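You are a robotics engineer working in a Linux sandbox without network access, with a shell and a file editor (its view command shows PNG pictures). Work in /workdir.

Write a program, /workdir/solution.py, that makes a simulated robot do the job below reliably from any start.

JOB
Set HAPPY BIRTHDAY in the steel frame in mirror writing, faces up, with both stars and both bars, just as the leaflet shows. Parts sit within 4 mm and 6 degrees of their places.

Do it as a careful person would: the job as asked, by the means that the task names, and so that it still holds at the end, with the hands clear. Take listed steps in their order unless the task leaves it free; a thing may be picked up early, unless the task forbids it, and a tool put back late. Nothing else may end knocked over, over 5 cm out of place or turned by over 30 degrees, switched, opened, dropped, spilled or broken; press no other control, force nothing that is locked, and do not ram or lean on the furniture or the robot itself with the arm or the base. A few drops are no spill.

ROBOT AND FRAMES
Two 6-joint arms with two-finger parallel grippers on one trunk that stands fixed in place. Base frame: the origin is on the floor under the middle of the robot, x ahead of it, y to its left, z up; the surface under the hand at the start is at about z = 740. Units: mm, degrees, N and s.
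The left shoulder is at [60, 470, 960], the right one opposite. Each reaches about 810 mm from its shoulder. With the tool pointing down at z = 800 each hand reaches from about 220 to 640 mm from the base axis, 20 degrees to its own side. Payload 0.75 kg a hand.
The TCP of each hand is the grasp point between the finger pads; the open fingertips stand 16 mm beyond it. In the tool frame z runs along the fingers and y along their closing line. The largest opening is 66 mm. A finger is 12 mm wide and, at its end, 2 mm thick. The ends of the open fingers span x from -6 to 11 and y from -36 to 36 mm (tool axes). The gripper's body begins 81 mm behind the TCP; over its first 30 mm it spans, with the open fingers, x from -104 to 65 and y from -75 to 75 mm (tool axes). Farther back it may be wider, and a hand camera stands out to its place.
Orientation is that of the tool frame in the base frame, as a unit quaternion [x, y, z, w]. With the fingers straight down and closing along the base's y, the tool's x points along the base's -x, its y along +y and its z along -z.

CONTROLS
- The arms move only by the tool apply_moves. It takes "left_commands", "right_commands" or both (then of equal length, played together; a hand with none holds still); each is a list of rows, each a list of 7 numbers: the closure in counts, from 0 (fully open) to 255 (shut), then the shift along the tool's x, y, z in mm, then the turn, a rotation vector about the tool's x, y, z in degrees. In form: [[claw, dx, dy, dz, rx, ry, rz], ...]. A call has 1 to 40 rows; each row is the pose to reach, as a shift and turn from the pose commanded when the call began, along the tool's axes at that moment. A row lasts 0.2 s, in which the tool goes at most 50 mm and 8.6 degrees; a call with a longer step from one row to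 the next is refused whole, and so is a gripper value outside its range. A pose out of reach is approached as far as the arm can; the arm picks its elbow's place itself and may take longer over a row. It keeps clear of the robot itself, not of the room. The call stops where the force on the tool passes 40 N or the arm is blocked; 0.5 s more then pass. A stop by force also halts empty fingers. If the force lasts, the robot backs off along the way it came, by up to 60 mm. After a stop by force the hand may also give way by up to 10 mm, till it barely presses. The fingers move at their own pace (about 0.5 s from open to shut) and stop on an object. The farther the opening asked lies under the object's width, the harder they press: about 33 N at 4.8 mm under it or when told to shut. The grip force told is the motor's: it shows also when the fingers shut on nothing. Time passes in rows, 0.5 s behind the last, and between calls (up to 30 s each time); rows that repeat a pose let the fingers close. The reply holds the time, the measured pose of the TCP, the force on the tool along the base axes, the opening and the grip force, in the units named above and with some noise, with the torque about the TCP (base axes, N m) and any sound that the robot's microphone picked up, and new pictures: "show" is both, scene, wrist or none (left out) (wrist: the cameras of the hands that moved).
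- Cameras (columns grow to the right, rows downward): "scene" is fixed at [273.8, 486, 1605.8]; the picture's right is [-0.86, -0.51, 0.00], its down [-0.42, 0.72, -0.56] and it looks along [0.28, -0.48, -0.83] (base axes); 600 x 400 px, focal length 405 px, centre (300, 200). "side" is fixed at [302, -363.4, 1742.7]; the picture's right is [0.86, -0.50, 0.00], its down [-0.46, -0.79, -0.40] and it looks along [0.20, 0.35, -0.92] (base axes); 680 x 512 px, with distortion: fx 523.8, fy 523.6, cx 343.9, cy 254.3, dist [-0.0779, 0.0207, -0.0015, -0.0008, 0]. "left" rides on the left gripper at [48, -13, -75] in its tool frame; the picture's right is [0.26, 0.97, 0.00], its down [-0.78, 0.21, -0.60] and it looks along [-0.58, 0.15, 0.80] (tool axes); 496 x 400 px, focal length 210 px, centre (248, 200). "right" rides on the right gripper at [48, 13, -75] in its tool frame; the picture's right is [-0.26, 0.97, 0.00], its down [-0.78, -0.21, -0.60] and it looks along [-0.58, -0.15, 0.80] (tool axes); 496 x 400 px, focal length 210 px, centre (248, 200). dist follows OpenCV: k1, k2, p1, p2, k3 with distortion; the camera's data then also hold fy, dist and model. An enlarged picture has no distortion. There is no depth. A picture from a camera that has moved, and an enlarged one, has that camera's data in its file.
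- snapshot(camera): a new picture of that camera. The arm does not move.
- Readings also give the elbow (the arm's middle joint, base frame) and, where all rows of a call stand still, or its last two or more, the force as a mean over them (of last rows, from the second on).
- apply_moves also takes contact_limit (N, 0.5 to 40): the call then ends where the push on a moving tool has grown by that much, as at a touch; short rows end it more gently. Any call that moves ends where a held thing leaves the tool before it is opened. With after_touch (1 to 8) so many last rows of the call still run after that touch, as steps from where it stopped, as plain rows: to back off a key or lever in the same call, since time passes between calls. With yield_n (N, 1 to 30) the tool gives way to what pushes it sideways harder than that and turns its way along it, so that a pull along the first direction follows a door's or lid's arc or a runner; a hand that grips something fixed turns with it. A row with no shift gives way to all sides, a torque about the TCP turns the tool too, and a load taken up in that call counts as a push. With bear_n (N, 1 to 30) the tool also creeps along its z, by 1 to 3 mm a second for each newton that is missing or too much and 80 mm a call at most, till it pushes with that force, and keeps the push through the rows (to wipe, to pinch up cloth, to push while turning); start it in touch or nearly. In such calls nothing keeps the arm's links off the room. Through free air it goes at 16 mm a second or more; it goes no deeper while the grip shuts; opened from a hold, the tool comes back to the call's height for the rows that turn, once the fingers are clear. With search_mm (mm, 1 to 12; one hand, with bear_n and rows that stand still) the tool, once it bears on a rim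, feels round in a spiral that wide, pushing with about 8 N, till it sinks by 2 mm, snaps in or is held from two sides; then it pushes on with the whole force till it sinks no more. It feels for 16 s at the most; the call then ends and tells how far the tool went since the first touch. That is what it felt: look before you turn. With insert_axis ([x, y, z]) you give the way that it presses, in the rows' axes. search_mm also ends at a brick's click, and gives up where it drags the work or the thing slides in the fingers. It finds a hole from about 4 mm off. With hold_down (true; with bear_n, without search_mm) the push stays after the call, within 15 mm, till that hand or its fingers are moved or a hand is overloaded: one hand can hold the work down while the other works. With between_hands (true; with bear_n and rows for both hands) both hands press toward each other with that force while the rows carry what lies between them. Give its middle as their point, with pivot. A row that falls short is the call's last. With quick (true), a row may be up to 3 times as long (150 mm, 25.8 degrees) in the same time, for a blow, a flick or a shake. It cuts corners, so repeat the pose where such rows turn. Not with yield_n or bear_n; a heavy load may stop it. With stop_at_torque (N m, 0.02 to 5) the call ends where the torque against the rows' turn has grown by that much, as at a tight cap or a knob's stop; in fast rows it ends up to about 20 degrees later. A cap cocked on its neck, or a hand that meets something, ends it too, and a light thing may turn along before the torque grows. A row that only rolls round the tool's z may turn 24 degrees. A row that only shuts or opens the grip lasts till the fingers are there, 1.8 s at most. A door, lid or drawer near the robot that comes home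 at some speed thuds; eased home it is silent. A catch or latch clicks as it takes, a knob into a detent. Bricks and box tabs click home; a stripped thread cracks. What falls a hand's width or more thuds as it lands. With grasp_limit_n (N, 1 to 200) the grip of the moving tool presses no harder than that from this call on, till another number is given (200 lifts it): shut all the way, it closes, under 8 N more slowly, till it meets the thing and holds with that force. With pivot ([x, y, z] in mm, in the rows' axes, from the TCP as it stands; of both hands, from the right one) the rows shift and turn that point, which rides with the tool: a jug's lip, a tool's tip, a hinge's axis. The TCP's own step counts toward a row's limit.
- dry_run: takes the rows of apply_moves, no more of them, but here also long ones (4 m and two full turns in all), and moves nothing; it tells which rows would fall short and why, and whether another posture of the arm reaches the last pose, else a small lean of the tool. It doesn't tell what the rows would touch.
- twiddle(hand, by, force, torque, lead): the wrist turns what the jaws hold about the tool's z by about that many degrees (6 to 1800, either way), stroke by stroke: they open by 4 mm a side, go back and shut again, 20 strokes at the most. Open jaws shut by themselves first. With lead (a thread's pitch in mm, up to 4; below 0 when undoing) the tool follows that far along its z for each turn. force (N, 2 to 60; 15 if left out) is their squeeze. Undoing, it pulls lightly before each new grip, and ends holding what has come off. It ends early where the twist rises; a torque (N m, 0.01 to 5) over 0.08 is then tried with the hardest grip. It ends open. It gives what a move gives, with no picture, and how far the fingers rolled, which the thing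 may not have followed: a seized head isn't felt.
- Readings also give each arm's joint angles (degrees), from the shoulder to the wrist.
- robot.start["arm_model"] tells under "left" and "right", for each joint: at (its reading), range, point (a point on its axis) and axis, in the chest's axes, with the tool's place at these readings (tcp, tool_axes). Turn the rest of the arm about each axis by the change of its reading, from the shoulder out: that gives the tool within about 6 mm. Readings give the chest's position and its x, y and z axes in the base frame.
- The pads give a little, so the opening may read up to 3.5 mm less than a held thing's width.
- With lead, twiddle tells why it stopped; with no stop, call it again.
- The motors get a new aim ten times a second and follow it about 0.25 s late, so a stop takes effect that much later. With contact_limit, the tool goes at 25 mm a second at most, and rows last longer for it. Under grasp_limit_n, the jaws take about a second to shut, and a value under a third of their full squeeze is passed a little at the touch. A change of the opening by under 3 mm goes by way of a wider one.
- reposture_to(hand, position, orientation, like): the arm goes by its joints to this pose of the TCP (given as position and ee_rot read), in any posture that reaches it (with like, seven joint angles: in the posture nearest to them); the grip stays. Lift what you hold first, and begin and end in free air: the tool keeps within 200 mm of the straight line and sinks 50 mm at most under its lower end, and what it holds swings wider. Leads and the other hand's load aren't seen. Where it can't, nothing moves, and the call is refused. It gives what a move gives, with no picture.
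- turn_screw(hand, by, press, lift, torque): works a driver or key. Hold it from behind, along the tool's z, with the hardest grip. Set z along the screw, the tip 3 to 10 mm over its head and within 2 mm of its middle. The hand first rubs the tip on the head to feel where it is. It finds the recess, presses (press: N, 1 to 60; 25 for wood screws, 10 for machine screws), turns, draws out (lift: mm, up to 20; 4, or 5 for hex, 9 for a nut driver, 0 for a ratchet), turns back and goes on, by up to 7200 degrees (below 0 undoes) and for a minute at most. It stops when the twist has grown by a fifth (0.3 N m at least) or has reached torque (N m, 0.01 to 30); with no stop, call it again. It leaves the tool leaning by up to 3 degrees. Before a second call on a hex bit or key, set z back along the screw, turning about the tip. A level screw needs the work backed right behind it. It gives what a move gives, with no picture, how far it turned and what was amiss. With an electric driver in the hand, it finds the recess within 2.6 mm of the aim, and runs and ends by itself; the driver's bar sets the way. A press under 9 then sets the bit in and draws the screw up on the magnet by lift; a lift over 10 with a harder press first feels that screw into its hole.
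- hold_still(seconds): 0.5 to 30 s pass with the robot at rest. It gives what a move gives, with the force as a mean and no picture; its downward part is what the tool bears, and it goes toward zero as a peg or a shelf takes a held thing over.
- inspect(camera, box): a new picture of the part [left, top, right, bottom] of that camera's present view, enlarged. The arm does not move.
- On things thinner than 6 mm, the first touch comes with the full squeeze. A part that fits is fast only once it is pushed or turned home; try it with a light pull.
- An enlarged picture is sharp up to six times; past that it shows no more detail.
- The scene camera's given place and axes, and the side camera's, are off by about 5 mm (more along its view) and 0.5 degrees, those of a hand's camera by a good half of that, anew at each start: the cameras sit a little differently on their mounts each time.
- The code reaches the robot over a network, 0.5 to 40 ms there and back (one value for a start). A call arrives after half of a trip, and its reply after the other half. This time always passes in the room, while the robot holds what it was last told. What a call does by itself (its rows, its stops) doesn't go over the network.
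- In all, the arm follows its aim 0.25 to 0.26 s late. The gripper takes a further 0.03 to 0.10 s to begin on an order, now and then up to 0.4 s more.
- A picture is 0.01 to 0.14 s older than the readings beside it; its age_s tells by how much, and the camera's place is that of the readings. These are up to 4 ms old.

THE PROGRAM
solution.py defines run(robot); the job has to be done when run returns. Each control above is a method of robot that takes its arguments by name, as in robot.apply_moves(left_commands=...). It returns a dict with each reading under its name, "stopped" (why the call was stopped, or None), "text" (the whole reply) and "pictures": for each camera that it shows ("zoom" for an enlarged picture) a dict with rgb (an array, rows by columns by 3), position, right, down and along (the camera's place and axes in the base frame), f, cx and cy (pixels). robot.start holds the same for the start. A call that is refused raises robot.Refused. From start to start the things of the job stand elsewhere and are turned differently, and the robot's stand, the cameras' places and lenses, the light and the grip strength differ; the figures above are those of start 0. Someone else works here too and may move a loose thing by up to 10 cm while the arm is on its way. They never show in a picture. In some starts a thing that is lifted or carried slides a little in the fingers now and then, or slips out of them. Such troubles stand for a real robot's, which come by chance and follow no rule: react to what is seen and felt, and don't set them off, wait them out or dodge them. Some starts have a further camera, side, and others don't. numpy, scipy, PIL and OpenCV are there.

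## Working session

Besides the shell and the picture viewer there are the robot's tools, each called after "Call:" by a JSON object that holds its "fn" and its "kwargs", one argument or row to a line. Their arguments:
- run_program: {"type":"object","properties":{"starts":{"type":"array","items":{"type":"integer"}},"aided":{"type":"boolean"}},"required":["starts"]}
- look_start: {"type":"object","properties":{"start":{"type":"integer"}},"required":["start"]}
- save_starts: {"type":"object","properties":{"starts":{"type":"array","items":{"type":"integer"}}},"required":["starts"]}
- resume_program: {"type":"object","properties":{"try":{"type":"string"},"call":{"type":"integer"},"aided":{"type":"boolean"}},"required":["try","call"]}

Start 0 reads:
clock: 0.0
left_position: [321.7, 148.6, 1058.3]
left_ee_rot: [0.001, 1.0, 0.009, -0.007]
left_wrist_force: [0.3, 0.5, 0.7]
left_torque: [0.02, 0.04, 0.03]
left_width: 65.8
left_grip_force: 0.0
left_joint angles: [50.8, 11.7, 0.0, 75.2, 0.0, 94.4, 50.7]
left_elbow: [133.4, 378.5, 1241.8]
right_position: [340.7, -90.1, 1003.2]
right_ee_rot: [-0.003, 1.0, -0.01, -0.007]
right_wrist_force: [-0.1, 0.5, -0.2]
right_torque: [0.02, 0.02, -0.01]
right_width: 66.1
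right_grip_force: 0.0
right_joint angles: [53.5, 24.2, 0.0, 67.0, 0.0, 90.2, 53.1]
right_elbow: [168.0, -324.8, 1210.7]
chest position: [0.2, 0.0, 960.0]
chest axes: [[1.0, 0.0004, 0.0], [-0.0004, 1.0, 0.0], [0.0, 0.0, 1.0]]
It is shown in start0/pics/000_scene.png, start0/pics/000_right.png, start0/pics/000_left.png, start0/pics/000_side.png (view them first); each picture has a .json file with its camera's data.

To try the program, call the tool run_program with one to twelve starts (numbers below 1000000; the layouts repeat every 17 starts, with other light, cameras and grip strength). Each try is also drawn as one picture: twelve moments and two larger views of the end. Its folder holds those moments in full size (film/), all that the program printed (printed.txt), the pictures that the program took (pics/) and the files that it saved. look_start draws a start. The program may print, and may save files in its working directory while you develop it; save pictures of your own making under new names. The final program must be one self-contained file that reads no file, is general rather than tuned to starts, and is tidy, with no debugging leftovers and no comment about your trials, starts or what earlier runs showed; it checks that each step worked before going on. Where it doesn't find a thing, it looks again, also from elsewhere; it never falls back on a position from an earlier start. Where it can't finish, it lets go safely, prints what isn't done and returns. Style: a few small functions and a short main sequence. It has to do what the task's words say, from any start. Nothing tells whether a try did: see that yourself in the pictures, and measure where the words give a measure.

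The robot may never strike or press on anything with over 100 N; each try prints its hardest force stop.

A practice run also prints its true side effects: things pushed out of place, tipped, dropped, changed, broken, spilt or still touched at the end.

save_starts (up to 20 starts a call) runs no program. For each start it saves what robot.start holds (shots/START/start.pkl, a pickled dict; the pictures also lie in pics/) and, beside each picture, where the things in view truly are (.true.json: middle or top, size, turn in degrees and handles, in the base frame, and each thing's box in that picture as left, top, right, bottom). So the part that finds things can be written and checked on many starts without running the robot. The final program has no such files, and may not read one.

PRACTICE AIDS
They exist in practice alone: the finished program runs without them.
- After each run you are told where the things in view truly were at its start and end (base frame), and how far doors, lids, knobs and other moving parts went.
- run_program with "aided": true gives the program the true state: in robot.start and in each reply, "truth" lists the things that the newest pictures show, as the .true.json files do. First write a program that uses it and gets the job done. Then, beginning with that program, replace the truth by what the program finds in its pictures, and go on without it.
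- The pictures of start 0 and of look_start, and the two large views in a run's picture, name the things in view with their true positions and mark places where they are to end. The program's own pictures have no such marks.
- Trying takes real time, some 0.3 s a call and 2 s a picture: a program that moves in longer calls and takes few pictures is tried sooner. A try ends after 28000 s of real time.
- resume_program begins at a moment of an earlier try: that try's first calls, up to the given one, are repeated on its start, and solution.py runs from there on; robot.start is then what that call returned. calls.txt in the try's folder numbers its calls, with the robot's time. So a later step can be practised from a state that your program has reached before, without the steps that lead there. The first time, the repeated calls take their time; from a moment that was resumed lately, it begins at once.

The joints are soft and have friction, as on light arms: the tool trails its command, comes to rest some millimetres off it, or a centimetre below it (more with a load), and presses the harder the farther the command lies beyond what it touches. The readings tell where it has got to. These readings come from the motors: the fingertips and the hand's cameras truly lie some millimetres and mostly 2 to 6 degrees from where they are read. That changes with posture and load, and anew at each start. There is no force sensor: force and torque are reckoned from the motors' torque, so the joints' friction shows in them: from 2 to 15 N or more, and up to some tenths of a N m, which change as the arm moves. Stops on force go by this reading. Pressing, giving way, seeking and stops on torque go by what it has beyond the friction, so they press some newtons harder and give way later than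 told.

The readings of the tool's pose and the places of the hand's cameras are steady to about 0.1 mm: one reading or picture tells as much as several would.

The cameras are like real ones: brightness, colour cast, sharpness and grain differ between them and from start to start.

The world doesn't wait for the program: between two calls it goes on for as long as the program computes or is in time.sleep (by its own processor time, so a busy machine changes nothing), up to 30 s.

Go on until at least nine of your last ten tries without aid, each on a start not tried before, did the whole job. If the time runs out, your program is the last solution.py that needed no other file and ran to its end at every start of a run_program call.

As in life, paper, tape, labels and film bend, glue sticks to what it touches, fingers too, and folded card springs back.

```bash
cd /workdir; ls -laR . | head -50; for f in start0/pics/*.json; do echo $f; cat $f; echo; done; nproc; free -g; python3 -V; pip list 2>/dev/null
```

```text
.:
total 16
drwxr-xr-x  4 agent agent 4096 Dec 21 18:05 .
drwxr-xr-x 22 root  root  4096 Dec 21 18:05 ..
drwxr-xr-x  2 agent agent 4096 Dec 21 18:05 pics
drwxr-xr-x  3 agent agent 4096 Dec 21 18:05 start0

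./pics:
total 8
drwxr-xr-x 2 agent agent 4096 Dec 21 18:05 .
drwxr-xr-x 4 agent agent 4096 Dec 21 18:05 ..

./start0:
total 12
drwxr-xr-x 3 agent agent 4096 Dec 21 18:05 .
drwxr-xr-x 4 agent agent 4096 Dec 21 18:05 ..
drwxr-xr-x 2 agent agent 4096 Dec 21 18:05 pics

./start0/pics:
total 1284
drwxr-xr-x 2 agent agent   4096 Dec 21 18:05 .
drwxr-xr-x 3 agent agent   4096 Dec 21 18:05 ..
-rw-r--r-- 1 agent agent    195 Jan  1  1970 000_left.json
-rw-r--r-- 1 agent agent 241509 Jan  1  1970 000_left.png
-rw-r--r-- 1 agent agent    197 Jan  1  1970 000_right.json
-rw-r--r-- 1 agent agent 256066 Jan  1  1970 000_right.png
-rw-r--r-- 1 agent agent    197 Jan  1  1970 000_scene.json
-rw-r--r-- 1 agent agent 327194 Jan  1  1970 000_scene.png
-rw-r--r-- 1 agent agent    276 Jan  1  1970 000_side.json
-rw-r--r-- 1 agent agent 461535 Jan  1  1970 000_side.png
start0/pics/000_left.json
{"position": [274.6, 134.8, 1134.0], "right": [-0.253, 0.9672, 0.0199], "down": [0.7841, 0.1929, 0.5898], "along": [0.5667, 0.1649, -0.8073], "f": 209.6, "cx": 248.0, "cy": 200.0, "age_s": 0.038}
start0/pics/000_right.json
{"position": [293.2, -77.1, 1078.3], "right": [0.2506, 0.9678, -0.0227], "down": [0.7856, -0.1896, 0.589], "along": [0.5657, -0.1654, -0.8079], "f": 209.6, "cx": 248.0, "cy": 200.0, "age_s": 0.025}
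start0/pics/000_scene.json
{"position": [273.8, 486.0, 1605.8], "right": [-0.8629, -0.5054, 0.0], "down": [-0.4189, 0.7151, -0.5596], "along": [0.2828, -0.4829, -0.8288], "f": 405.1, "cx": 300.0, "cy": 200.0, "age_s": 0.068}
start0/pics/000_side.json
{"position": [302.0, -363.4, 1742.7], "right": [0.8644, -0.5029, 0.0], "down": [-0.4605, -0.7915, -0.402], "along": [0.2021, 0.3474, -0.9157], "f": 523.8, "cx": 343.9, "cy": 254.3, "fy": 523.6, "dist": [-0.0779, 0.0207, -0.0015, -0.0008, 0], "model": "radial", "age_s": 0.082}
2
               total        used        free      shared  buff/cache   available
Mem:               3           0           3           0           0           3
Swap:              0           0           0
Python 3.13.15
```

View /workdir/start0/pics/000_scene.png

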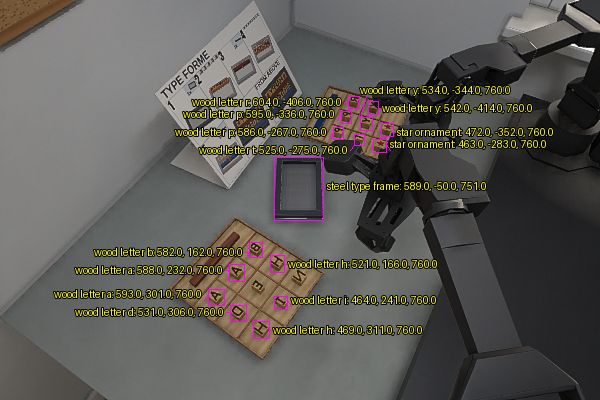

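View /workdir/start0/pics/000_right.png

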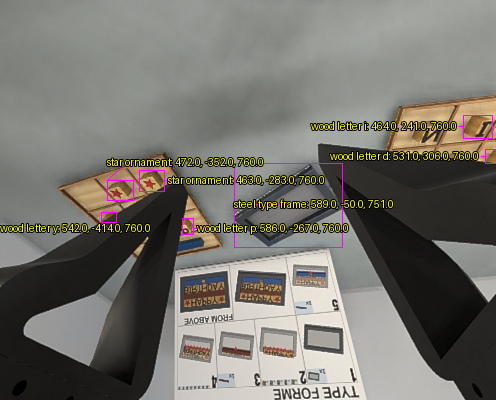

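View /workdir/start0/pics/000_left.png

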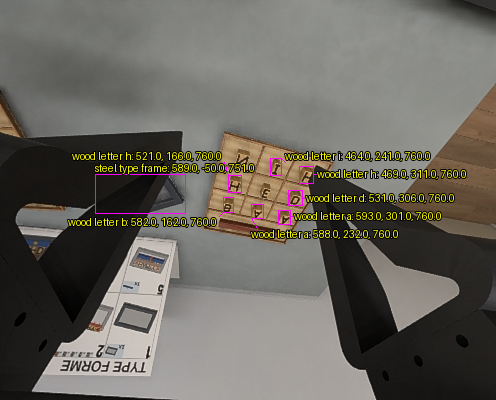

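View /workdir/start0/pics/000_side.png

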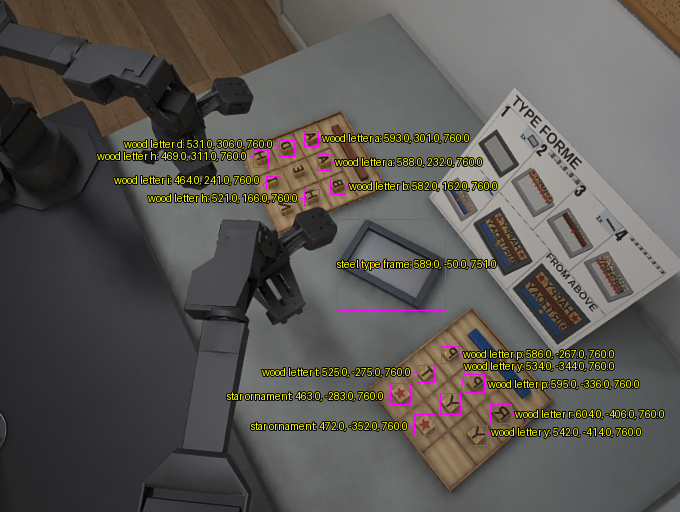

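Call:
{"fn": "save_starts", "kwargs": {
  "starts": [0,1,2,3,4,5,6,7,8,9,10,11,12,13,14,15,16]
}}

```text
shots/0: start.pkl, pics/000_scene.true.json, pics/000_right.true.json, pics/000_left.true.json, pics/000_side.true.json
shots/1: start.pkl, pics/000_scene.true.json, pics/000_right.true.json, pics/000_left.true.json, pics/000_side.true.json
shots/2: start.pkl, pics/000_scene.true.json, pics/000_right.true.json, pics/000_left.true.json, pics/000_side.true.json
shots/3: start.pkl, pics/000_scene.true.json, pics/000_right.true.json, pics/000_left.true.json, pics/000_side.true.json
shots/4: start.pkl, pics/000_scene.true.json, pics/000_right.true.json, pics/000_left.true.json, pics/000_side.true.json
shots/5: start.pkl, pics/000_scene.true.json, pics/000_right.true.json, pics/000_left.true.json, pics/000_side.true.json
shots/6: start.pkl, pics/000_scene.true.json, pics/000_right.true.json, pics/000_left.true.json, pics/000_side.true.json
shots/7: start.pkl, pics/000_scene.true.json, pics/000_right.true.json, pics/000_left.true.json, pics/000_side.true.json
shots/8: start.pkl, pics/000_scene.true.json, pics/000_right.true.json, pics/000_left.true.json, pics/000_side.true.json
shots/9: start.pkl, pics/000_scene.true.json, pics/000_right.true.json, pics/000_left.true.json, pics/000_side.true.json
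shots/10: start.pkl, pics/000_scene.true.json, pics/000_right.true.json, pics/000_left.true.json, pics/000_side.true.json
shots/11: start.pkl, pics/000_scene.true.json, pics/000_right.true.json, pics/000_left.true.json, pics/000_side.true.json
shots/12: start.pkl, pics/000_scene.true.json, pics/000_right.true.json, pics/000_left.true.json, pics/000_side.true.json
shots/13: start.pkl, pics/000_scene.true.json, pics/000_right.true.json, pics/000_left.true.json, pics/000_side.true.json
shots/14: start.pkl, pics/000_scene.true.json, pics/000_right.true.json, pics/000_left.true.json, pics/000_side.true.json
shots/15: start.pkl, pics/000_scene.true.json, pics/000_right.true.json, pics/000_left.true.json, pics/000_side.true.json
shots/16: start.pkl, pics/000_scene.true.json, pics/000_right.true.json, pics/000_left.true.json, pics/000_side.true.json
```

```bash
cd /workdir; ls -R shots | head -40; ls pics | head; python3 -c "
import cv2, numpy, scipy, PIL; print(cv2.__version__, numpy.__version__, scipy.__version__, PIL.__version__)"; python3 -c "import matplotlib" ; fc-list | head; which gcc g++
```

```text
shots:
0
1
10
11
12
13
14
15
16
2
3
4
5
6
7
8
9

shots/0:
pics
start.pkl

shots/0/pics:
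000_left.json
000_left.png
000_left.true.json
000_right.json
000_right.png
000_right.true.json
000_scene.json
000_scene.png
000_scene.true.json
000_side.json
000_side.png
000_side.true.json

shots/1:
pics
start.pkl
4.12.0 2.3.5 1.16.1 12.3.0Traceback (most recent call last):
  File "<string>", line 1, in <module>
    import matplotlib
ModuleNotFoundError: No module named 'matplotlib'
bash: fc-list: command not found
which: no gcc in (/usr/local/sbin:/usr/local/bin:/usr/sbin:/usr/bin:/sbin:/bin)
which: no g++ in (/usr/local/sbin:/usr/local/bin:/usr/sbin:/usr/bin:/sbin:/bin)
```

```bash
cd /workdir; cat shots/0/pics/000_scene.true.json; echo; cat shots/0/pics/000_side.true.json | head -c 1500; echo; python3 -c "
import pickle
s=pickle.load(open('shots/0/start.pkl','rb'))
for k,v in s.items():
    if k=='pictures':
        for c,p in v.items(): print(c,{a:(b if a!='rgb' else b.shape) for a,b in p.items()})
    else: print(k,v)
"; ls shots/*/pics/000_side.png
```

```text
{"time_s": 0.0, "things": [{"name": "steel type frame", "centre": [589.0, -50.0, 751.0], "size": [187.0, 120.0, 23.0], "yaw": -60.0, "tilt": 0, "foot_top_z": [740.0, 763.0], "box": [274, 157, 323, 220]}, {"name": "star ornament", "centre": [463.0, -283.0, 760.0], "size": [27.0, 25.0, 23.0], "yaw": -83.0, "tilt": 0, "foot_top_z": [748.0, 771.0], "box": [373, 139, 386, 152]}, {"name": "wood letter h", "centre": [521.0, 166.0, 760.0], "size": [22.0, 25.0, 23.0], "yaw": -94.0, "tilt": 0, "foot_top_z": [748.0, 771.0], "box": [270, 255, 284, 272]}, {"name": "wood letter a", "centre": [593.0, 301.0, 760.0], "size": [20.0, 25.0, 23.0], "yaw": -94.0, "tilt": 0, "foot_top_z": [748.0, 771.0], "box": [208, 289, 224, 305]}, {"name": "wood letter p", "centre": [586.0, -267.0, 760.0], "size": [18.0, 25.0, 23.0], "yaw": -83.0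, "tilt": 0, "foot_top_z": [748.0, 771.0], "box": [333, 127, 343, 139]}, {"name": "wood letter p", "centre": [595.0, -336.0, 760.0], "size": [18.0, 25.0, 23.0], "yaw": -83.0, "tilt": 0, "foot_top_z": [748.0, 771.0], "box": [341, 111, 351, 123]}, {"name": "wood letter y", "centre": [534.0, -344.0, 760.0], "size": [24.0, 25.0, 23.0], "yaw": -83.0, "tilt": 0, "foot_top_z": [748.0, 771.0], "box": [360, 117, 372, 130]}, {"name": "star ornament", "centre": [472.0, -352.0, 760.0], "size": [27.0, 25.0, 23.0], "yaw": -83.0, "tilt": 0, "foot_top_z": [748.0, 771.0], "box": [381, 123, 393, 136]}, {"name": "wood letter b", "centre": [582.0, 162.0, 760.0], "size": [18.0, 25.0, 23.0], "yaw": -94.0, "tilt": 0, "foot_top_z": [748.0, 771.0], "box": [249, 242, 262, 257]}, {"name": "wood letter i", "centre": [464.0, 241.0, 760.0], "size": [12.0, 25.0, 23.0], "yaw": -94.0, "tilt": 0, "foot_top_z": [748.0, 771.0], "box": [274, 296, 287, 309]}, {"name": "wood letter r", "centre": [604.0, -406.0, 760.0], "size": [22.0, 25.0, 23.0], "yaw": -83.0, "tilt": 0, "foot_top_z": [748.0, 771.0], "box": [348, 96, 359, 108]}, {"name": "wood letter t", "centre": [525.0, -275.0, 760.0], "size": [16.0, 25.0, 23.0], "yaw": -83.0, "tilt": 0, "foot_top_z": [748.0, 771.0], "box": [354, 134, 364, 145]}, {"name": "wood letter h", "centre": [469.0, 311.0, 760.0], "size": [22.0, 25.0, 23.0], "yaw": -94.0, "tilt": 0, "foot_top_z": [748.0, 771.0], "box": [253, 321, 269, 338]}, {"name": "wood letter d", "centre": [531.0, 306.0, 760.0], "size": [20.0, 25.0, 23.0], "yaw": -94.0, "tilt": 0, "foot_top_z": [748.0, 771.0], "box": [230, 305, 246, 321]}, {"name": "wood letter a", "centre": [588.0, 232.0, 760.0], "size": [20.0, 25.0, 23.0], "yaw": -94.0, "tilt": 0, "foot_top_z": [748.0, 771.0], "box": [229, 264, 244, 281]}, {"name":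 "wood letter y", "centre": [542.0, -414.0, 760.0], "size": [24.0, 25.0, 23.0], "yaw": -83.0, "tilt": 0, "foot_top_z": [748.0, 771.0], "box": [368, 101, 378, 114]}]}
{"time_s": 0.0, "things": [{"name": "steel type frame", "centre": [589.0, -50.0, 751.0], "size": [187.0, 120.0, 23.0], "yaw": -60.0, "tilt": 0, "foot_top_z": [740.0, 763.0], "box": [337, 219, 445, 310]}, {"name": "star ornament", "centre": [463.0, -283.0, 760.0], "size": [27.0, 25.0, 23.0], "yaw": -83.0, "tilt": 0, "foot_top_z": [748.0, 771.0], "box": [390, 383, 410, 404]}, {"name": "wood letter h", "centre": [521.0, 166.0, 760.0], "size": [22.0, 25.0, 23.0], "yaw": -94.0, "tilt": 0, "foot_top_z": [748.0, 771.0], "box": [304, 189, 319, 205]}, {"name": "wood letter a", "centre": [593.0, 301.0, 760.0], "size": [20.0, 25.0, 23.0], "yaw": -94.0, "tilt": 0, "foot_top_z": [748.0, 771.0], "box": [304, 131, 318, 146]}, {"name": "wood letter p", "centre": [586.0, -267.0, 760.0], "size": [18.0, 25.0, 23.0], "yaw": -83.0, "tilt": 0, "foot_top_z": [748.0, 771.0], "box": [441, 346, 459, 363]}, {"name": "wood letter p", "centre": [595.0, -336.0, 760.0], "size": [18.0, 25.0, 23.0], "yaw": -83.0, "tilt": 0, "foot_top_z": [748.0, 771.0], "box": [465, 374, 484, 392]}, {"name": "wood letter y", "centre": [534.0, -344.0, 760.0], "size": [24.0, 25.0, 23.0], "yaw": -83.0, "tilt": 0, "foot_top_z": [748.0, 771.0], "box": [440, 393, 460, 414]}, {"name": "star ornament", "centre": [472.0, -352.0, 760.0], "size": [27.0, 25.0, 23.0], "yaw": -83.0, "tilt": 0, "foot_top_z": [748.0, 771.0], "box": [414, 414, 435, 435]}, {"name": "wood letter b", "centre": [582.0, 162.0, 760.0], "size": [18.0, 25.0, 23.0], 
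stopped None
text clock: 0.0
left_position: [321.7, 148.6, 1058.3]
left_ee_rot: [0.001, 1.0, 0.009, -0.007]
left_wrist_force: [0.3, 0.5, 0.7]
left_torque: [0.02, 0.04, 0.03]
left_width: 65.8
left_grip_force: 0.0
left_joint angles: [50.8, 11.7, 0.0, 75.2, 0.0, 94.4, 50.7]
left_elbow: [133.4, 378.5, 1241.8]
right_position: [340.7, -90.1, 1003.2]
right_ee_rot: [-0.003, 1.0, -0.01, -0.007]
right_wrist_force: [-0.1, 0.5, -0.2]
right_torque: [0.02, 0.02, -0.01]
right_width: 66.1
right_grip_force: 0.0
right_joint angles: [53.5, 24.2, 0.0, 67.0, 0.0, 90.2, 53.1]
right_elbow: [168.0, -324.8, 1210.7]
chest position: [0.2, 0.0, 960.0]
chest axes: [[1.0, 0.0004, 0.0], [-0.0004, 1.0, 0.0], [0.0, 0.0, 1.0]]
clock 0.0
left_position [321.7, 148.6, 1058.3]
left_ee_rot [0.001, 1.0, 0.009, -0.007]
left_wrist_force [0.3, 0.5, 0.7]
left_torque [0.02, 0.04, 0.03]
left_width 65.8
left_grip_force 0.0
left_joint angles [50.8, 11.7, 0.0, 75.2, 0.0, 94.4, 50.7]
left_elbow [133.4, 378.5, 1241.8]
right_position [340.7, -90.1, 1003.2]
right_ee_rot [-0.003, 1.0, -0.01, -0.007]
right_wrist_force [-0.1, 0.5, -0.2]
right_torque [0.02, 0.02, -0.01]
right_width 66.1
right_grip_force 0.0
right_joint angles [53.5, 24.2, 0.0, 67.0, 0.0, 90.2, 53.1]
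right_elbow [168.0, -324.8, 1210.7]
chest position [0.2, 0.0, 960.0]
chest axes [[1.0, 0.0004, 0.0], [-0.0004, 1.0, 0.0], [0.0, 0.0, 1.0]]
scene {'position': array([ 273.8,  486. , 1605.8]), 'right': array([-0.8629, -0.5054,  0.    ]), 'down': array([-0.4189,  0.7151, -0.5596]), 'along': array([ 0.2828, -0.4829, -0.8288]), 'f': 405.1, 'cx': 300.0, 'cy': 200.0, 'age_s': 0.068, 'rgb': (400, 600, 3)}
right {'position': array([ 293.2,  -77.1, 1078.3]), 'right': array([ 0.2506,  0.9678, -0.0227]), 'down': array([ 0.7856, -0.1896,  0.589 ]), 'along': array([ 0.5657, -0.1654, -0.8079]), 'f': 209.6, 'cx': 248.0, 'cy': 200.0, 'age_s': 0.025, 'rgb': (400, 496, 3)}
left {'position': array([ 274.6,  134.8, 1134. ]), 'right': array([-0.253 ,  0.9672,  0.0199]), 'down': array([0.7841, 0.1929, 0.5898]), 'along': array([ 0.5667,  0.1649, -0.8073]), 'f': 209.6, 'cx': 248.0, 'cy': 200.0, 'age_s': 0.038, 'rgb': (400, 496, 3)}
side {'position': array([ 302. , -363.4, 1742.7]), 'right': array([ 0.8644, -0.5029,  0.    ]), 'down': array([-0.4605, -0.7915, -0.402 ]), 'along': array([ 0.2021,  0.3474, -0.9157]), 'f': 523.8, 'cx': 343.9, 'cy': 254.3, 'fy': 523.6, 'dist': array([-0.0779,  0.0207, -0.0015, -0.0008,  0.    ]), 'model': 'radial', 'age_s': 0.082, 'rgb': (512, 680, 3)}
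arm_model {'left': {'at': [50.83, 11.71, 0.0, 75.17, -0.01, 94.4, 50.69], 'range': [[-175.0, 175.0], [-104.0, 70.0], [0.0, 0.0], [2.0, 178.0], [-175.0, 175.0], [-105.0, 126.0], [-175.0, 175.0]], 'point': [[60.0, 470.0, -48.0], [60.0, 470.0, 0.0], [60.0, 470.0, 0.0], [135.3, 377.6, 281.7], [261.4, 222.8, 292.6], [324.5, 145.4, 298.0], [323.0, 147.2, 193.3]], 'axis': [[0.0, 0.0, -1.0], [0.7753, 0.6316, 0.0], [0.0, 0.0, 0.0], [0.7753, 0.6316, 0.0], [-0.6307, 0.7741, -0.0546], [0.7753, 0.6316, 0.0002], [0.0139, -0.0173, 0.9998]], 'slides': [False, False, False, False, False, False, False], 'tcp': [321.8, 148.8, 98.3], 'tool_axes': [[-0.9999, 0.0015, 0.0131], [0.0018, 0.9999, 0.0173], [-0.0131, 0.0173, -0.9998]]}, 'right': {'at': [53.53, 24.2, 0.0, 67.0, 0.05, 90.21, 53.1], 'range': [[-175.0, 175.0], [-104.0, 70.0], [0.0, 0.0], [2.0, 178.0], [-175.0, 175.0], [-105.0, 126.0], [-175.0, 175.0]], 'point': [[60.0, -470.0, -48.1], [60.0, -470.0, 0.0], [60.0, -470.0, 0.0], [165.4, -327.4, 249.2], [284.2, -166.6, 245.0], [343.7, -86.2, 242.9], [342.1, -88.3, 138.2]], 'axis': [[0.0, 0.0, 1.0], [-0.8042, 0.5944, 0.0], [0.0, 0.0, 0.0], [-0.8042, 0.5944, 0.0], [0.5943, 0.804, -0.0211], [-0.8042, 0.5944, 0.0008], [-0.0154, -0.0194, -0.9997]], 'slides': [False, False, False, False, False, False, False], 'tcp': [340.7, -90.1, 43.2], 'tool_axes': [[-0.9999, -0.0065, 0.0148], [-0.0068, 0.9998, -0.0193], [-0.0146, -0.0194, -0.9997]]}}
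shots/0/pics/000_side.png
shots/1/pics/000_side.png
shots/10/pics/000_side.png
shots/11/pics/000_side.png
shots/12/pics/000_side.png
shots/13/pics/000_side.png
shots/14/pics/000_side.png
shots/15/pics/000_side.png
shots/16/pics/000_side.png
shots/2/pics/000_side.png
shots/3/pics/000_side.png
shots/4/pics/000_side.png
shots/5/pics/000_side.png
shots/6/pics/000_side.png
shots/7/pics/000_side.png
shots/8/pics/000_side.png
shots/9/pics/000_side.png
```

```bash
cd /workdir; mkdir -p tmp; cat > tmp/a.py <<'E'
import pickle, json, numpy as np, cv2
ims=[];ims2=[]
for i in range(17):
    s=pickle.load(open(f'shots/{i}/start.pkl','rb'))
    P=s['pictures']
    print(i,list(P), s['left_position'],s['right_position'], s['chest position'], P['scene']['position'],P['scene']['f'],P['scene']['rgb'].shape, P['left']['f'])
    T={}
    for c in P:
        for t in json.load(open(f'shots/{i}/pics/000_{c}.true.json'))['things']:
            T[(t['name'],tuple(t['centre']))]=t
    for k in sorted(T):
        t=T[k]
        if i<4 or 'letter' not in t['name']: print('    ',t['name'],t['centre'],t['size'],t['yaw'],t['tilt'])
    ims.append(cv2.resize(P['scene']['rgb'],(600,400)))
def grid(ims,n):
    while len(ims)%n: ims.append(ims[0]*0)
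    return np.vstack([np.hstack(ims[i:i+n]) for i in range(0,len(ims),n)])
cv2.imwrite('tmp/g1.png',grid(ims[:9],3)[...,::-1])
cv2.imwrite('tmp/g2.png',grid(ims[9:],3)[...,::-1])
E
python3 tmp/a.py
```

```text
0 ['scene', 'right', 'left', 'side'] [321.7, 148.6, 1058.3] [340.7, -90.1, 1003.2] [0.2, 0.0, 960.0] [ 273.8  486.  1605.8] 405.1 (400, 600, 3) 209.6
     star ornament [463.0, -283.0, 760.0] [27.0, 25.0, 23.0] -83.0 0
     star ornament [472.0, -352.0, 760.0] [27.0, 25.0, 23.0] -83.0 0
     steel type frame [589.0, -50.0, 751.0] [187.0, 120.0, 23.0] -60.0 0
     wood letter a [588.0, 232.0, 760.0] [20.0, 25.0, 23.0] -94.0 0
     wood letter a [593.0, 301.0, 760.0] [20.0, 25.0, 23.0] -94.0 0
     wood letter b [582.0, 162.0, 760.0] [18.0, 25.0, 23.0] -94.0 0
     wood letter d [531.0, 306.0, 760.0] [20.0, 25.0, 23.0] -94.0 0
     wood letter h [469.0, 311.0, 760.0] [22.0, 25.0, 23.0] -94.0 0
     wood letter h [521.0, 166.0, 760.0] [22.0, 25.0, 23.0] -94.0 0
     wood letter i [464.0, 241.0, 760.0] [12.0, 25.0, 23.0] -94.0 0
     wood letter p [586.0, -267.0, 760.0] [18.0, 25.0, 23.0] -83.0 0
     wood letter p [595.0, -336.0, 760.0] [18.0, 25.0, 23.0] -83.0 0
     wood letter r [604.0, -406.0, 760.0] [22.0, 25.0, 23.0] -83.0 0
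     wood letter t [525.0, -275.0, 760.0] [16.0, 25.0, 23.0] -83.0 0
     wood letter y [534.0, -344.0, 760.0] [24.0, 25.0, 23.0] -83.0 0
     wood letter y [542.0, -414.0, 760.0] [24.0, 25.0, 23.0] -83.0 0
1 ['scene', 'right', 'left', 'side'] [355.8, 219.7, 1072.0] [328.1, -129.2, 1039.1] [-0.1, 0.1, 960.0] [ 629.6  496.7 1618.6] 418.1 (400, 600, 3) 209.6
     star ornament [462.0, -324.0, 760.0] [27.0, 25.0, 23.0] -102.0 0
     star ornament [477.0, -255.0, 760.0] [27.0, 25.0, 23.0] -102.0 0
     steel type frame [575.0, -39.0, 751.0] [187.0, 120.0, 23.0] -110.0 0
     wood letter a [589.0, 304.0, 760.0] [20.0, 25.0, 23.0] -87.0 0
     wood letter a [592.0, 234.0, 760.0] [20.0, 25.0, 23.0] -87.0 0
     wood letter b [595.0, 164.0, 760.0] [18.0, 25.0, 23.0] -87.0 0
     wood letter d [527.0, 301.0, 760.0] [20.0, 25.0, 23.0] -87.0 0
     wood letter h [465.0, 298.0, 760.0] [22.0, 25.0, 23.0] -87.0 0
     wood letter h [533.0, 161.0, 760.0] [22.0, 25.0, 23.0] -87.0 0
     wood letter i [468.0, 228.0, 760.0] [12.0, 25.0, 23.0] -87.0 0
     wood letter p [583.0, -350.0, 760.0] [18.0, 25.0, 23.0] -102.0 0
     wood letter p [598.0, -281.0, 760.0] [18.0, 25.0, 23.0] -102.0 0
     wood letter r [569.0, -418.0, 760.0] [22.0, 25.0, 23.0] -102.0 0
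     wood letter t [537.0, -268.0, 760.0] [16.0, 25.0, 23.0] -102.0 0
     wood letter y [508.0, -405.0, 760.0] [24.0, 25.0, 23.0] -102.0 0
     wood letter y [523.0, -337.0, 760.0] [24.0, 25.0, 23.0] -102.0 0
2 ['scene', 'right', 'left', 'side'] [321.7, 145.5, 1020.2] [379.4, -173.0, 989.4] [0.1, 0.1, 960.0] [ 260.3  453.1 1604.3] 418.6 (400, 600, 3) 209.6
     star ornament [477.0, -275.0, 760.0] [27.0, 25.0, 23.0] -88.0 0
     star ornament [480.0, -345.0, 760.0] [27.0, 25.0, 23.0] -88.0 0
     steel type frame [601.0, -66.0, 751.0] [187.0, 120.0, 23.0] -104.0 0
     wood letter a [585.0, 296.0, 760.0] [20.0, 25.0, 23.0] -87.0 0
     wood letter a [588.0, 226.0, 760.0] [20.0, 25.0, 23.0] -87.0 0
     wood letter b [592.0, 156.0, 760.0] [18.0, 25.0, 23.0] -87.0 0
     wood letter d [523.0, 293.0, 760.0] [20.0, 25.0, 23.0] -87.0 0
     wood letter h [461.0, 290.0, 760.0] [22.0, 25.0, 23.0] -87.0 0
     wood letter h [530.0, 153.0, 760.0] [22.0, 25.0, 23.0] -87.0 0
     wood letter i [464.0, 220.0, 760.0] [12.0, 25.0, 23.0] -87.0 0
     wood letter p [601.0, -270.0, 760.0] [18.0, 25.0, 23.0] -88.0 0
     wood letter p [604.0, -340.0, 760.0] [18.0, 25.0, 23.0] -88.0 0
     wood letter r [606.0, -410.0, 760.0] [22.0, 25.0, 23.0] -88.0 0
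     wood letter t [539.0, -272.0, 760.0] [16.0, 25.0, 23.0] -88.0 0
     wood letter y [542.0, -342.0, 760.0] [24.0, 25.0, 23.0] -88.0 0
     wood letter y [544.0, -412.0, 760.0] [24.0, 25.0, 23.0] -88.0 0
3 ['scene', 'right', 'left', 'side'] [300.3, 742.4, 1057.3] [343.7, -75.3, 1000.3] [0.1, -0.1, 959.9] [ 213.6   60.8 1958.2] 549.5 (400, 600, 3) 209.6
     star ornament [462.0, -297.0, 760.0] [27.0, 25.0, 23.0] -101.0 0
     star ornament [475.0, -228.0, 760.0] [27.0, 25.0, 23.0] -101.0 0
     steel type frame [513.0, -38.0, 751.0] [187.0, 120.0, 23.0] -88.0 0
     wood letter a [597.0, 220.0, 760.0] [20.0, 25.0, 23.0] -91.0 0
     wood letter a [599.0, 290.0, 760.0] [20.0, 25.0, 23.0] -91.0 0
     wood letter b [595.0, 151.0, 760.0] [18.0, 25.0, 23.0] -91.0 0
     wood letter d [537.0, 292.0, 760.0] [20.0, 25.0, 23.0] -91.0 0
     wood letter h [475.0, 294.0, 760.0] [22.0, 25.0, 23.0] -91.0 0
     wood letter h [533.0, 152.0, 760.0] [22.0, 25.0, 23.0] -91.0 0
     wood letter i [473.0, 224.0, 760.0] [12.0, 25.0, 23.0] -91.0 0
     wood letter p [584.0, -319.0, 760.0] [18.0, 25.0, 23.0] -101.0 0
     wood letter p [597.0, -251.0, 760.0] [18.0, 25.0, 23.0] -101.0 0
     wood letter r [571.0, -388.0, 760.0] [22.0, 25.0, 23.0] -101.0 0
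     wood letter t [536.0, -239.0, 760.0] [16.0, 25.0, 23.0] -101.0 0
     wood letter y [510.0, -377.0, 760.0] [24.0, 25.0, 23.0] -101.0 0
     wood letter y [523.0, -308.0, 760.0] [24.0, 25.0, 23.0] -101.0 0
4 ['scene', 'right', 'left', 'side'] [311.8, 167.3, 1061.4] [335.3, -110.0, 1034.2] [0.1, 0.0, 959.9] [ 380.6  409.1 1634.1] 444.4 (400, 600, 3) 209.6
     star ornament [462.0, -288.0, 760.0] [27.0, 25.0, 23.0] -81.0 0
     star ornament [473.0, -357.0, 760.0] [27.0, 25.0, 23.0] -81.0 0
     steel type frame [608.0, -59.0, 751.0] [187.0, 120.0, 23.0] -120.0 0
5 ['scene', 'right', 'left', 'side'] [318.1, 156.5, 1049.0] [341.5, -85.2, 1025.8] [-0.2, 0.0, 960.1] [ 498.5  988.3 1628.5] 549.5 (400, 600, 3) 209.6
     star ornament [466.0, -286.0, 760.0] [27.0, 25.0, 23.0] -81.0 0
     star ornament [477.0, -355.0, 760.0] [27.0, 25.0, 23.0] -81.0 0
     steel type frame [592.0, -54.0, 751.0] [187.0, 120.0, 23.0] -58.0 0
6 ['scene', 'right', 'left', 'side'] [370.2, 194.1, 999.8] [386.0, -157.3, 979.0] [0.0, 0.2, 959.9] [ 643.4  664.7 1367.2] 449.8 (400, 600, 3) 209.6
     star ornament [467.0, -257.0, 760.0] [27.0, 25.0, 23.0] -87.0 0
     star ornament [470.0, -327.0, 760.0] [27.0, 25.0, 23.0] -87.0 0
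     steel type frame [562.0, -64.0, 751.0] [187.0, 120.0, 23.0] -84.0 0
7 ['scene', 'right', 'left', 'side'] [323.9, 142.6, 1017.1] [328.2, -130.8, 1030.6] [0.0, 0.1, 959.9] [ 684.9  662.6 1431.5] 442.8 (400, 600, 3) 209.6
     star ornament [459.0, -263.0, 760.0] [27.0, 25.0, 23.0] -89.0 0
     star ornament [461.0, -333.0, 760.0] [27.0, 25.0, 23.0] -89.0 0
     steel type frame [616.0, -41.0, 751.0] [187.0, 120.0, 23.0] -68.0 0
8 ['scene', 'right', 'left', 'side'] [385.2, 158.4, 977.1] [329.4, -127.4, 1055.3] [-0.1, -0.1, 960.0] [ 239.8  391.7 1607.8] 475.3 (400, 600, 3) 209.6
     star ornament [470.0, -268.0, 760.0] [27.0, 25.0, 23.0] -82.0 0
     star ornament [480.0, -337.0, 760.0] [27.0, 25.0, 23.0] -82.0 0
     steel type frame [529.0, -68.0, 751.0] [187.0, 120.0, 23.0] -99.0 0
9 ['scene', 'right', 'left', 'side'] [272.0, 100.2, 1073.1] [337.6, -99.7, 1034.3] [0.1, -0.2, 960.0] [ 326.   559.5 1490.2] 463.9 (400, 600, 3) 209.6
     star ornament [473.0, -315.0, 760.0] [27.0, 25.0, 23.0] -90.0 0
     star ornament [473.0, -245.0, 760.0] [27.0, 25.0, 23.0] -90.0 0
     steel type frame [597.0, -71.0, 751.0] [187.0, 120.0, 23.0] -87.0 0
10 ['scene', 'right', 'left', 'side'] [322.6, 145.6, 1052.3] [279.2, -72.0, 1033.4] [0.1, 0.0, 960.0] [ 122.3 -658.  1484.7] 485.4 (400, 600, 3) 209.6
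     star ornament [461.0, -344.0, 760.0] [27.0, 25.0, 23.0] -94.0 0
     star ornament [466.0, -274.0, 760.0] [27.0, 25.0, 23.0] -94.0 0
     steel type frame [612.0, -52.0, 751.0] [187.0, 120.0, 23.0] -107.0 0
11 ['scene', 'right', 'left', 'side'] [364.3, 205.1, 1020.4] [340.3, -91.4, 1022.3] [0.1, 0.1, 960.1] [ 411.5  717.3 1361.3] 498.7 (400, 600, 3) 209.6
     star ornament [478.0, -222.0, 760.0] [27.0, 25.0, 23.0] -89.0 0
     star ornament [480.0, -292.0, 760.0] [27.0, 25.0, 23.0] -89.0 0
     steel type frame [560.0, -41.0, 751.0] [187.0, 120.0, 23.0] -63.0 0
12 ['scene', 'right', 'left', 'side'] [359.4, 213.8, 982.4] [330.0, -125.4, 1041.7] [0.1, 0.1, 960.0] [ 272.4  514.3 1529.8] 457.0 (400, 600, 3) 209.6
     star ornament [461.0, -262.0, 760.0] [27.0, 25.0, 23.0] -88.0 0
     star ornament [463.0, -332.0, 760.0] [27.0, 25.0, 23.0] -88.0 0
     steel type frame [597.0, -28.0, 751.0] [187.0, 120.0, 23.0] -94.0 0
13 ['scene', 'right', 'left', 'side'] [364.9, 202.8, 1020.5] [340.7, -87.6, 995.4] [0.2, -0.1, 960.0] [ 127.8  727.2 1790.9] 549.5 (400, 600, 3) 209.6
     star ornament [469.0, -283.0, 760.0] [27.0, 25.0, 23.0] -84.0 0
     star ornament [476.0, -352.0, 760.0] [27.0, 25.0, 23.0] -84.0 0
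     steel type frame [559.0, -41.0, 751.0] [187.0, 120.0, 23.0] -95.0 0
14 ['scene', 'right', 'left', 'side'] [316.8, 159.0, 1048.6] [326.6, -133.8, 1011.6] [-0.1, -0.1, 960.0] [ 318.4  655.4 1395.2] 477.8 (400, 600, 3) 209.6
     star ornament [467.0, -319.0, 760.0] [27.0, 25.0, 23.0] -92.0 0
     star ornament [469.0, -249.0, 760.0] [27.0, 25.0, 23.0] -92.0 0
     steel type frame [560.0, -65.0, 751.0] [187.0, 120.0, 23.0] -108.0 0
15 ['scene', 'right', 'left', 'side'] [315.3, 728.1, 1052.6] [376.0, -179.4, 979.0] [-0.1, -0.1, 960.0] [ 527.9  -71.9 1965.4] 435.7 (400, 600, 3) 209.6
     star ornament [455.0, -288.0, 760.0] [27.0, 25.0, 23.0] -84.0 0
     star ornament [462.0, -358.0, 760.0] [27.0, 25.0, 23.0] -84.0 0
     steel type frame [565.0, -70.0, 751.0] [187.0, 120.0, 23.0] -82.0 0
16 ['scene', 'right', 'left', 'side'] [301.7, 738.9, 994.8] [343.2, -79.2, 972.7] [-0.1, -0.0, 960.0] [ 206.1  -11.2 1926.5] 549.5 (400, 600, 3) 209.6
     star ornament [465.0, -297.0, 760.0] [27.0, 25.0, 23.0] -92.0 0
     star ornament [468.0, -227.0, 760.0] [27.0, 25.0, 23.0] -92.0 0
     steel type frame [603.0, -57.0, 751.0] [187.0, 120.0, 23.0] -80.0 0
```

View /workdir/tmp/g1.png

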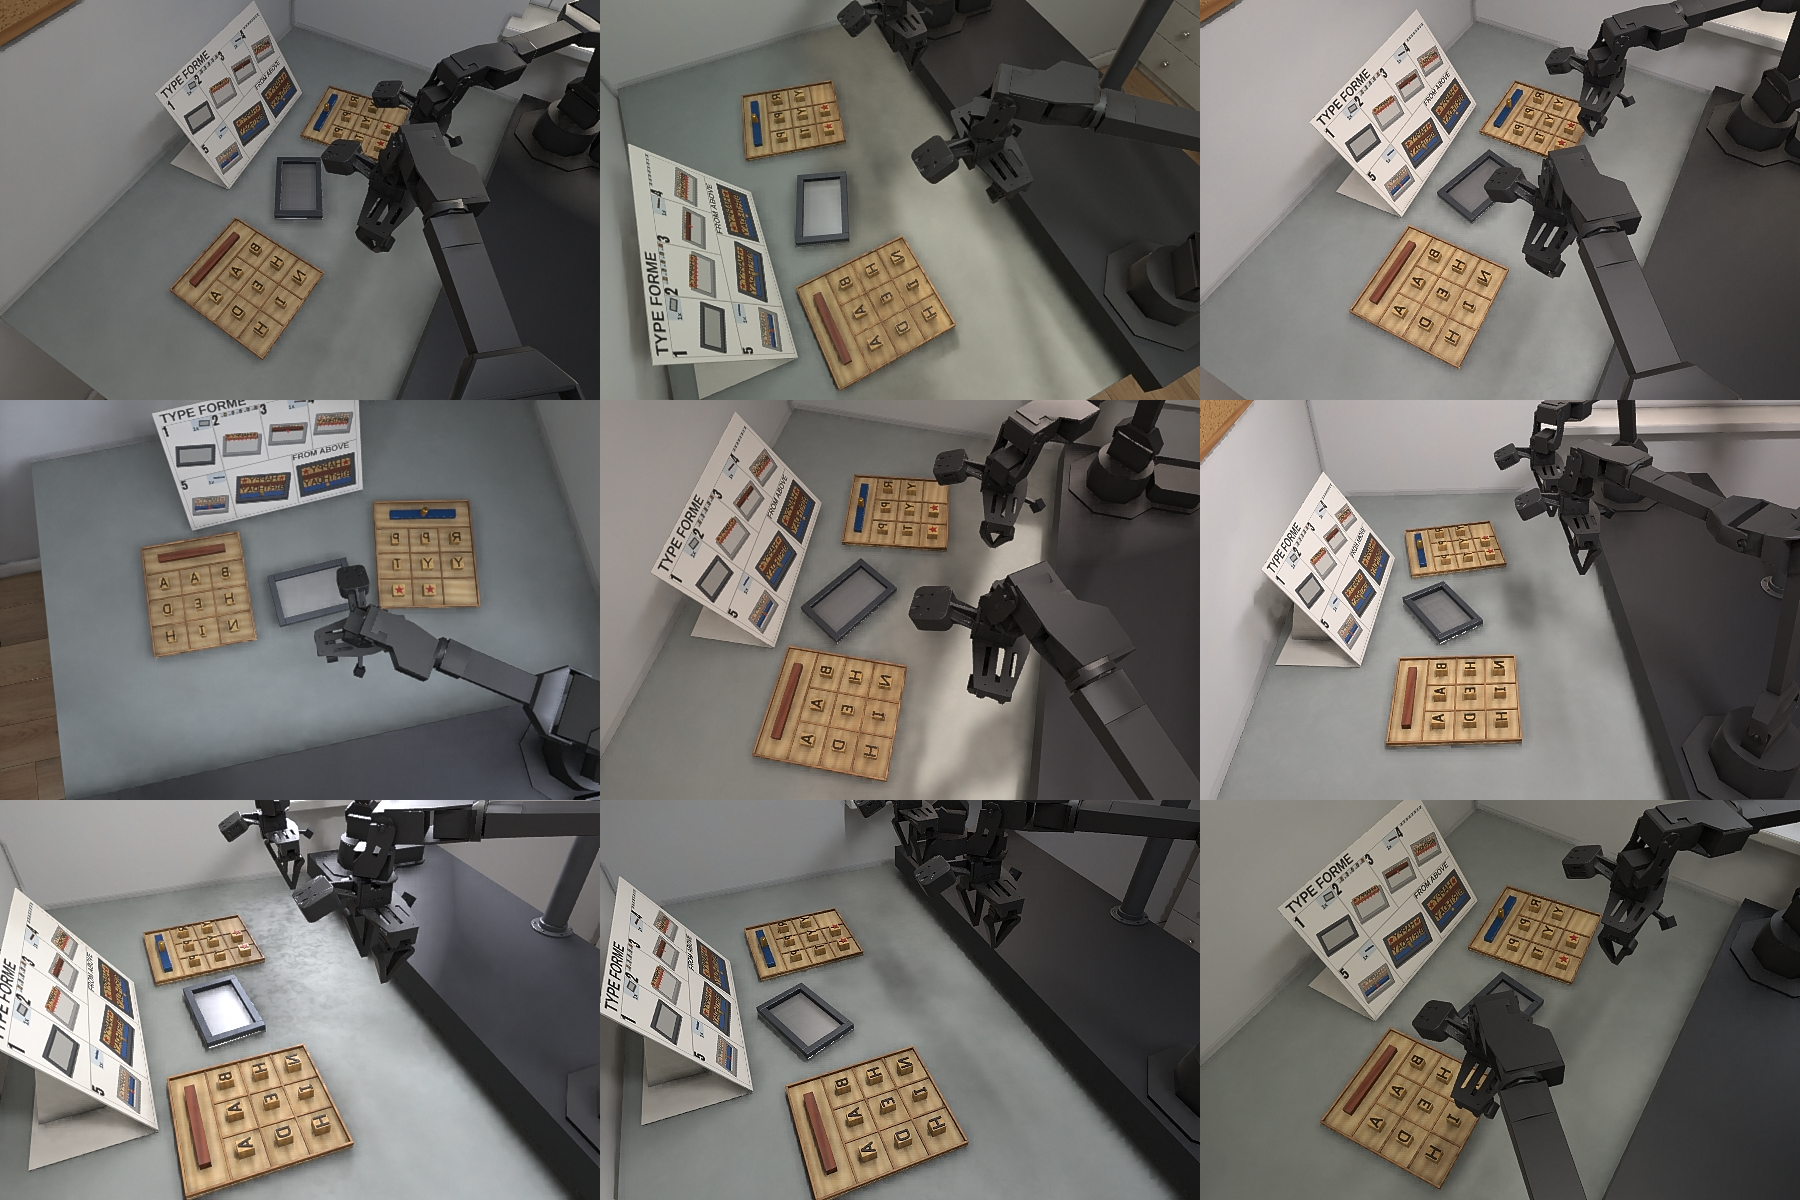

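View /workdir/tmp/g2.png

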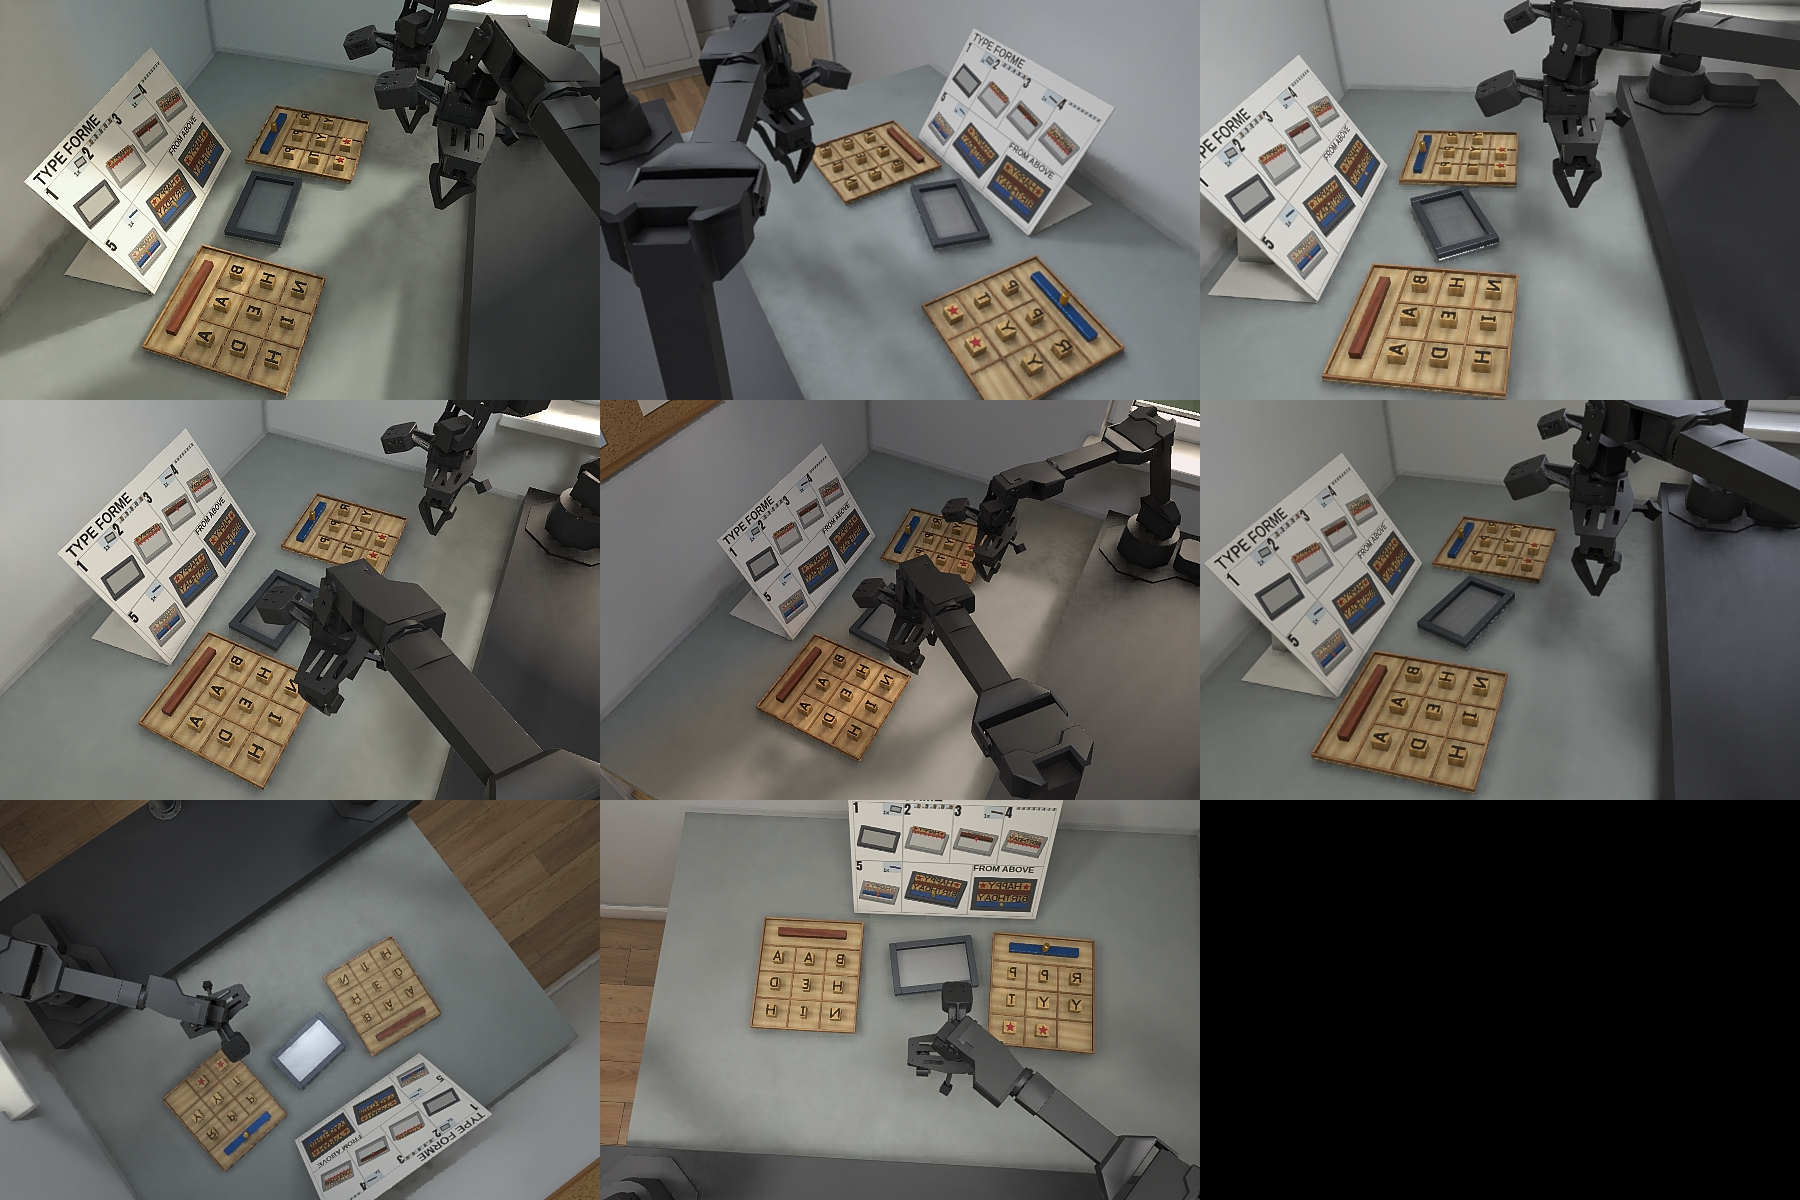

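```bash
cd /workdir; cat > solution.py <<'E'
import numpy as np, pickle
def run(robot):
    print([m for m in dir(robot) if not m.startswith('_')])
    print(robot.start.get('truth'))
    for box in ([250,0,360,73],[355,0,465,73],[250,50,360,123],[355,50,465,123],[300,60,380,113],[365,60,445,113],[140,110,320,230],[380,130,560,250],[280,125,400,205]):
        r=robot.inspect(camera='scene',box=box)
        print(r['text'], {k:v for k,v in r['pictures']['zoom'].items() if k!='rgb'}, r['pictures']['zoom']['rgb'].shape)
    for box in ([170,240,270,320],[250,240,350,320],[170,315,270,395],[260,315,360,395]):
        r=robot.inspect(camera='right',box=box)
        print(r['text'], {k:v for k,v in r['pictures']['zoom'].items() if k!='rgb'}, r['pictures']['zoom']['rgb'].shape)
E
```

```text
(no output)
```

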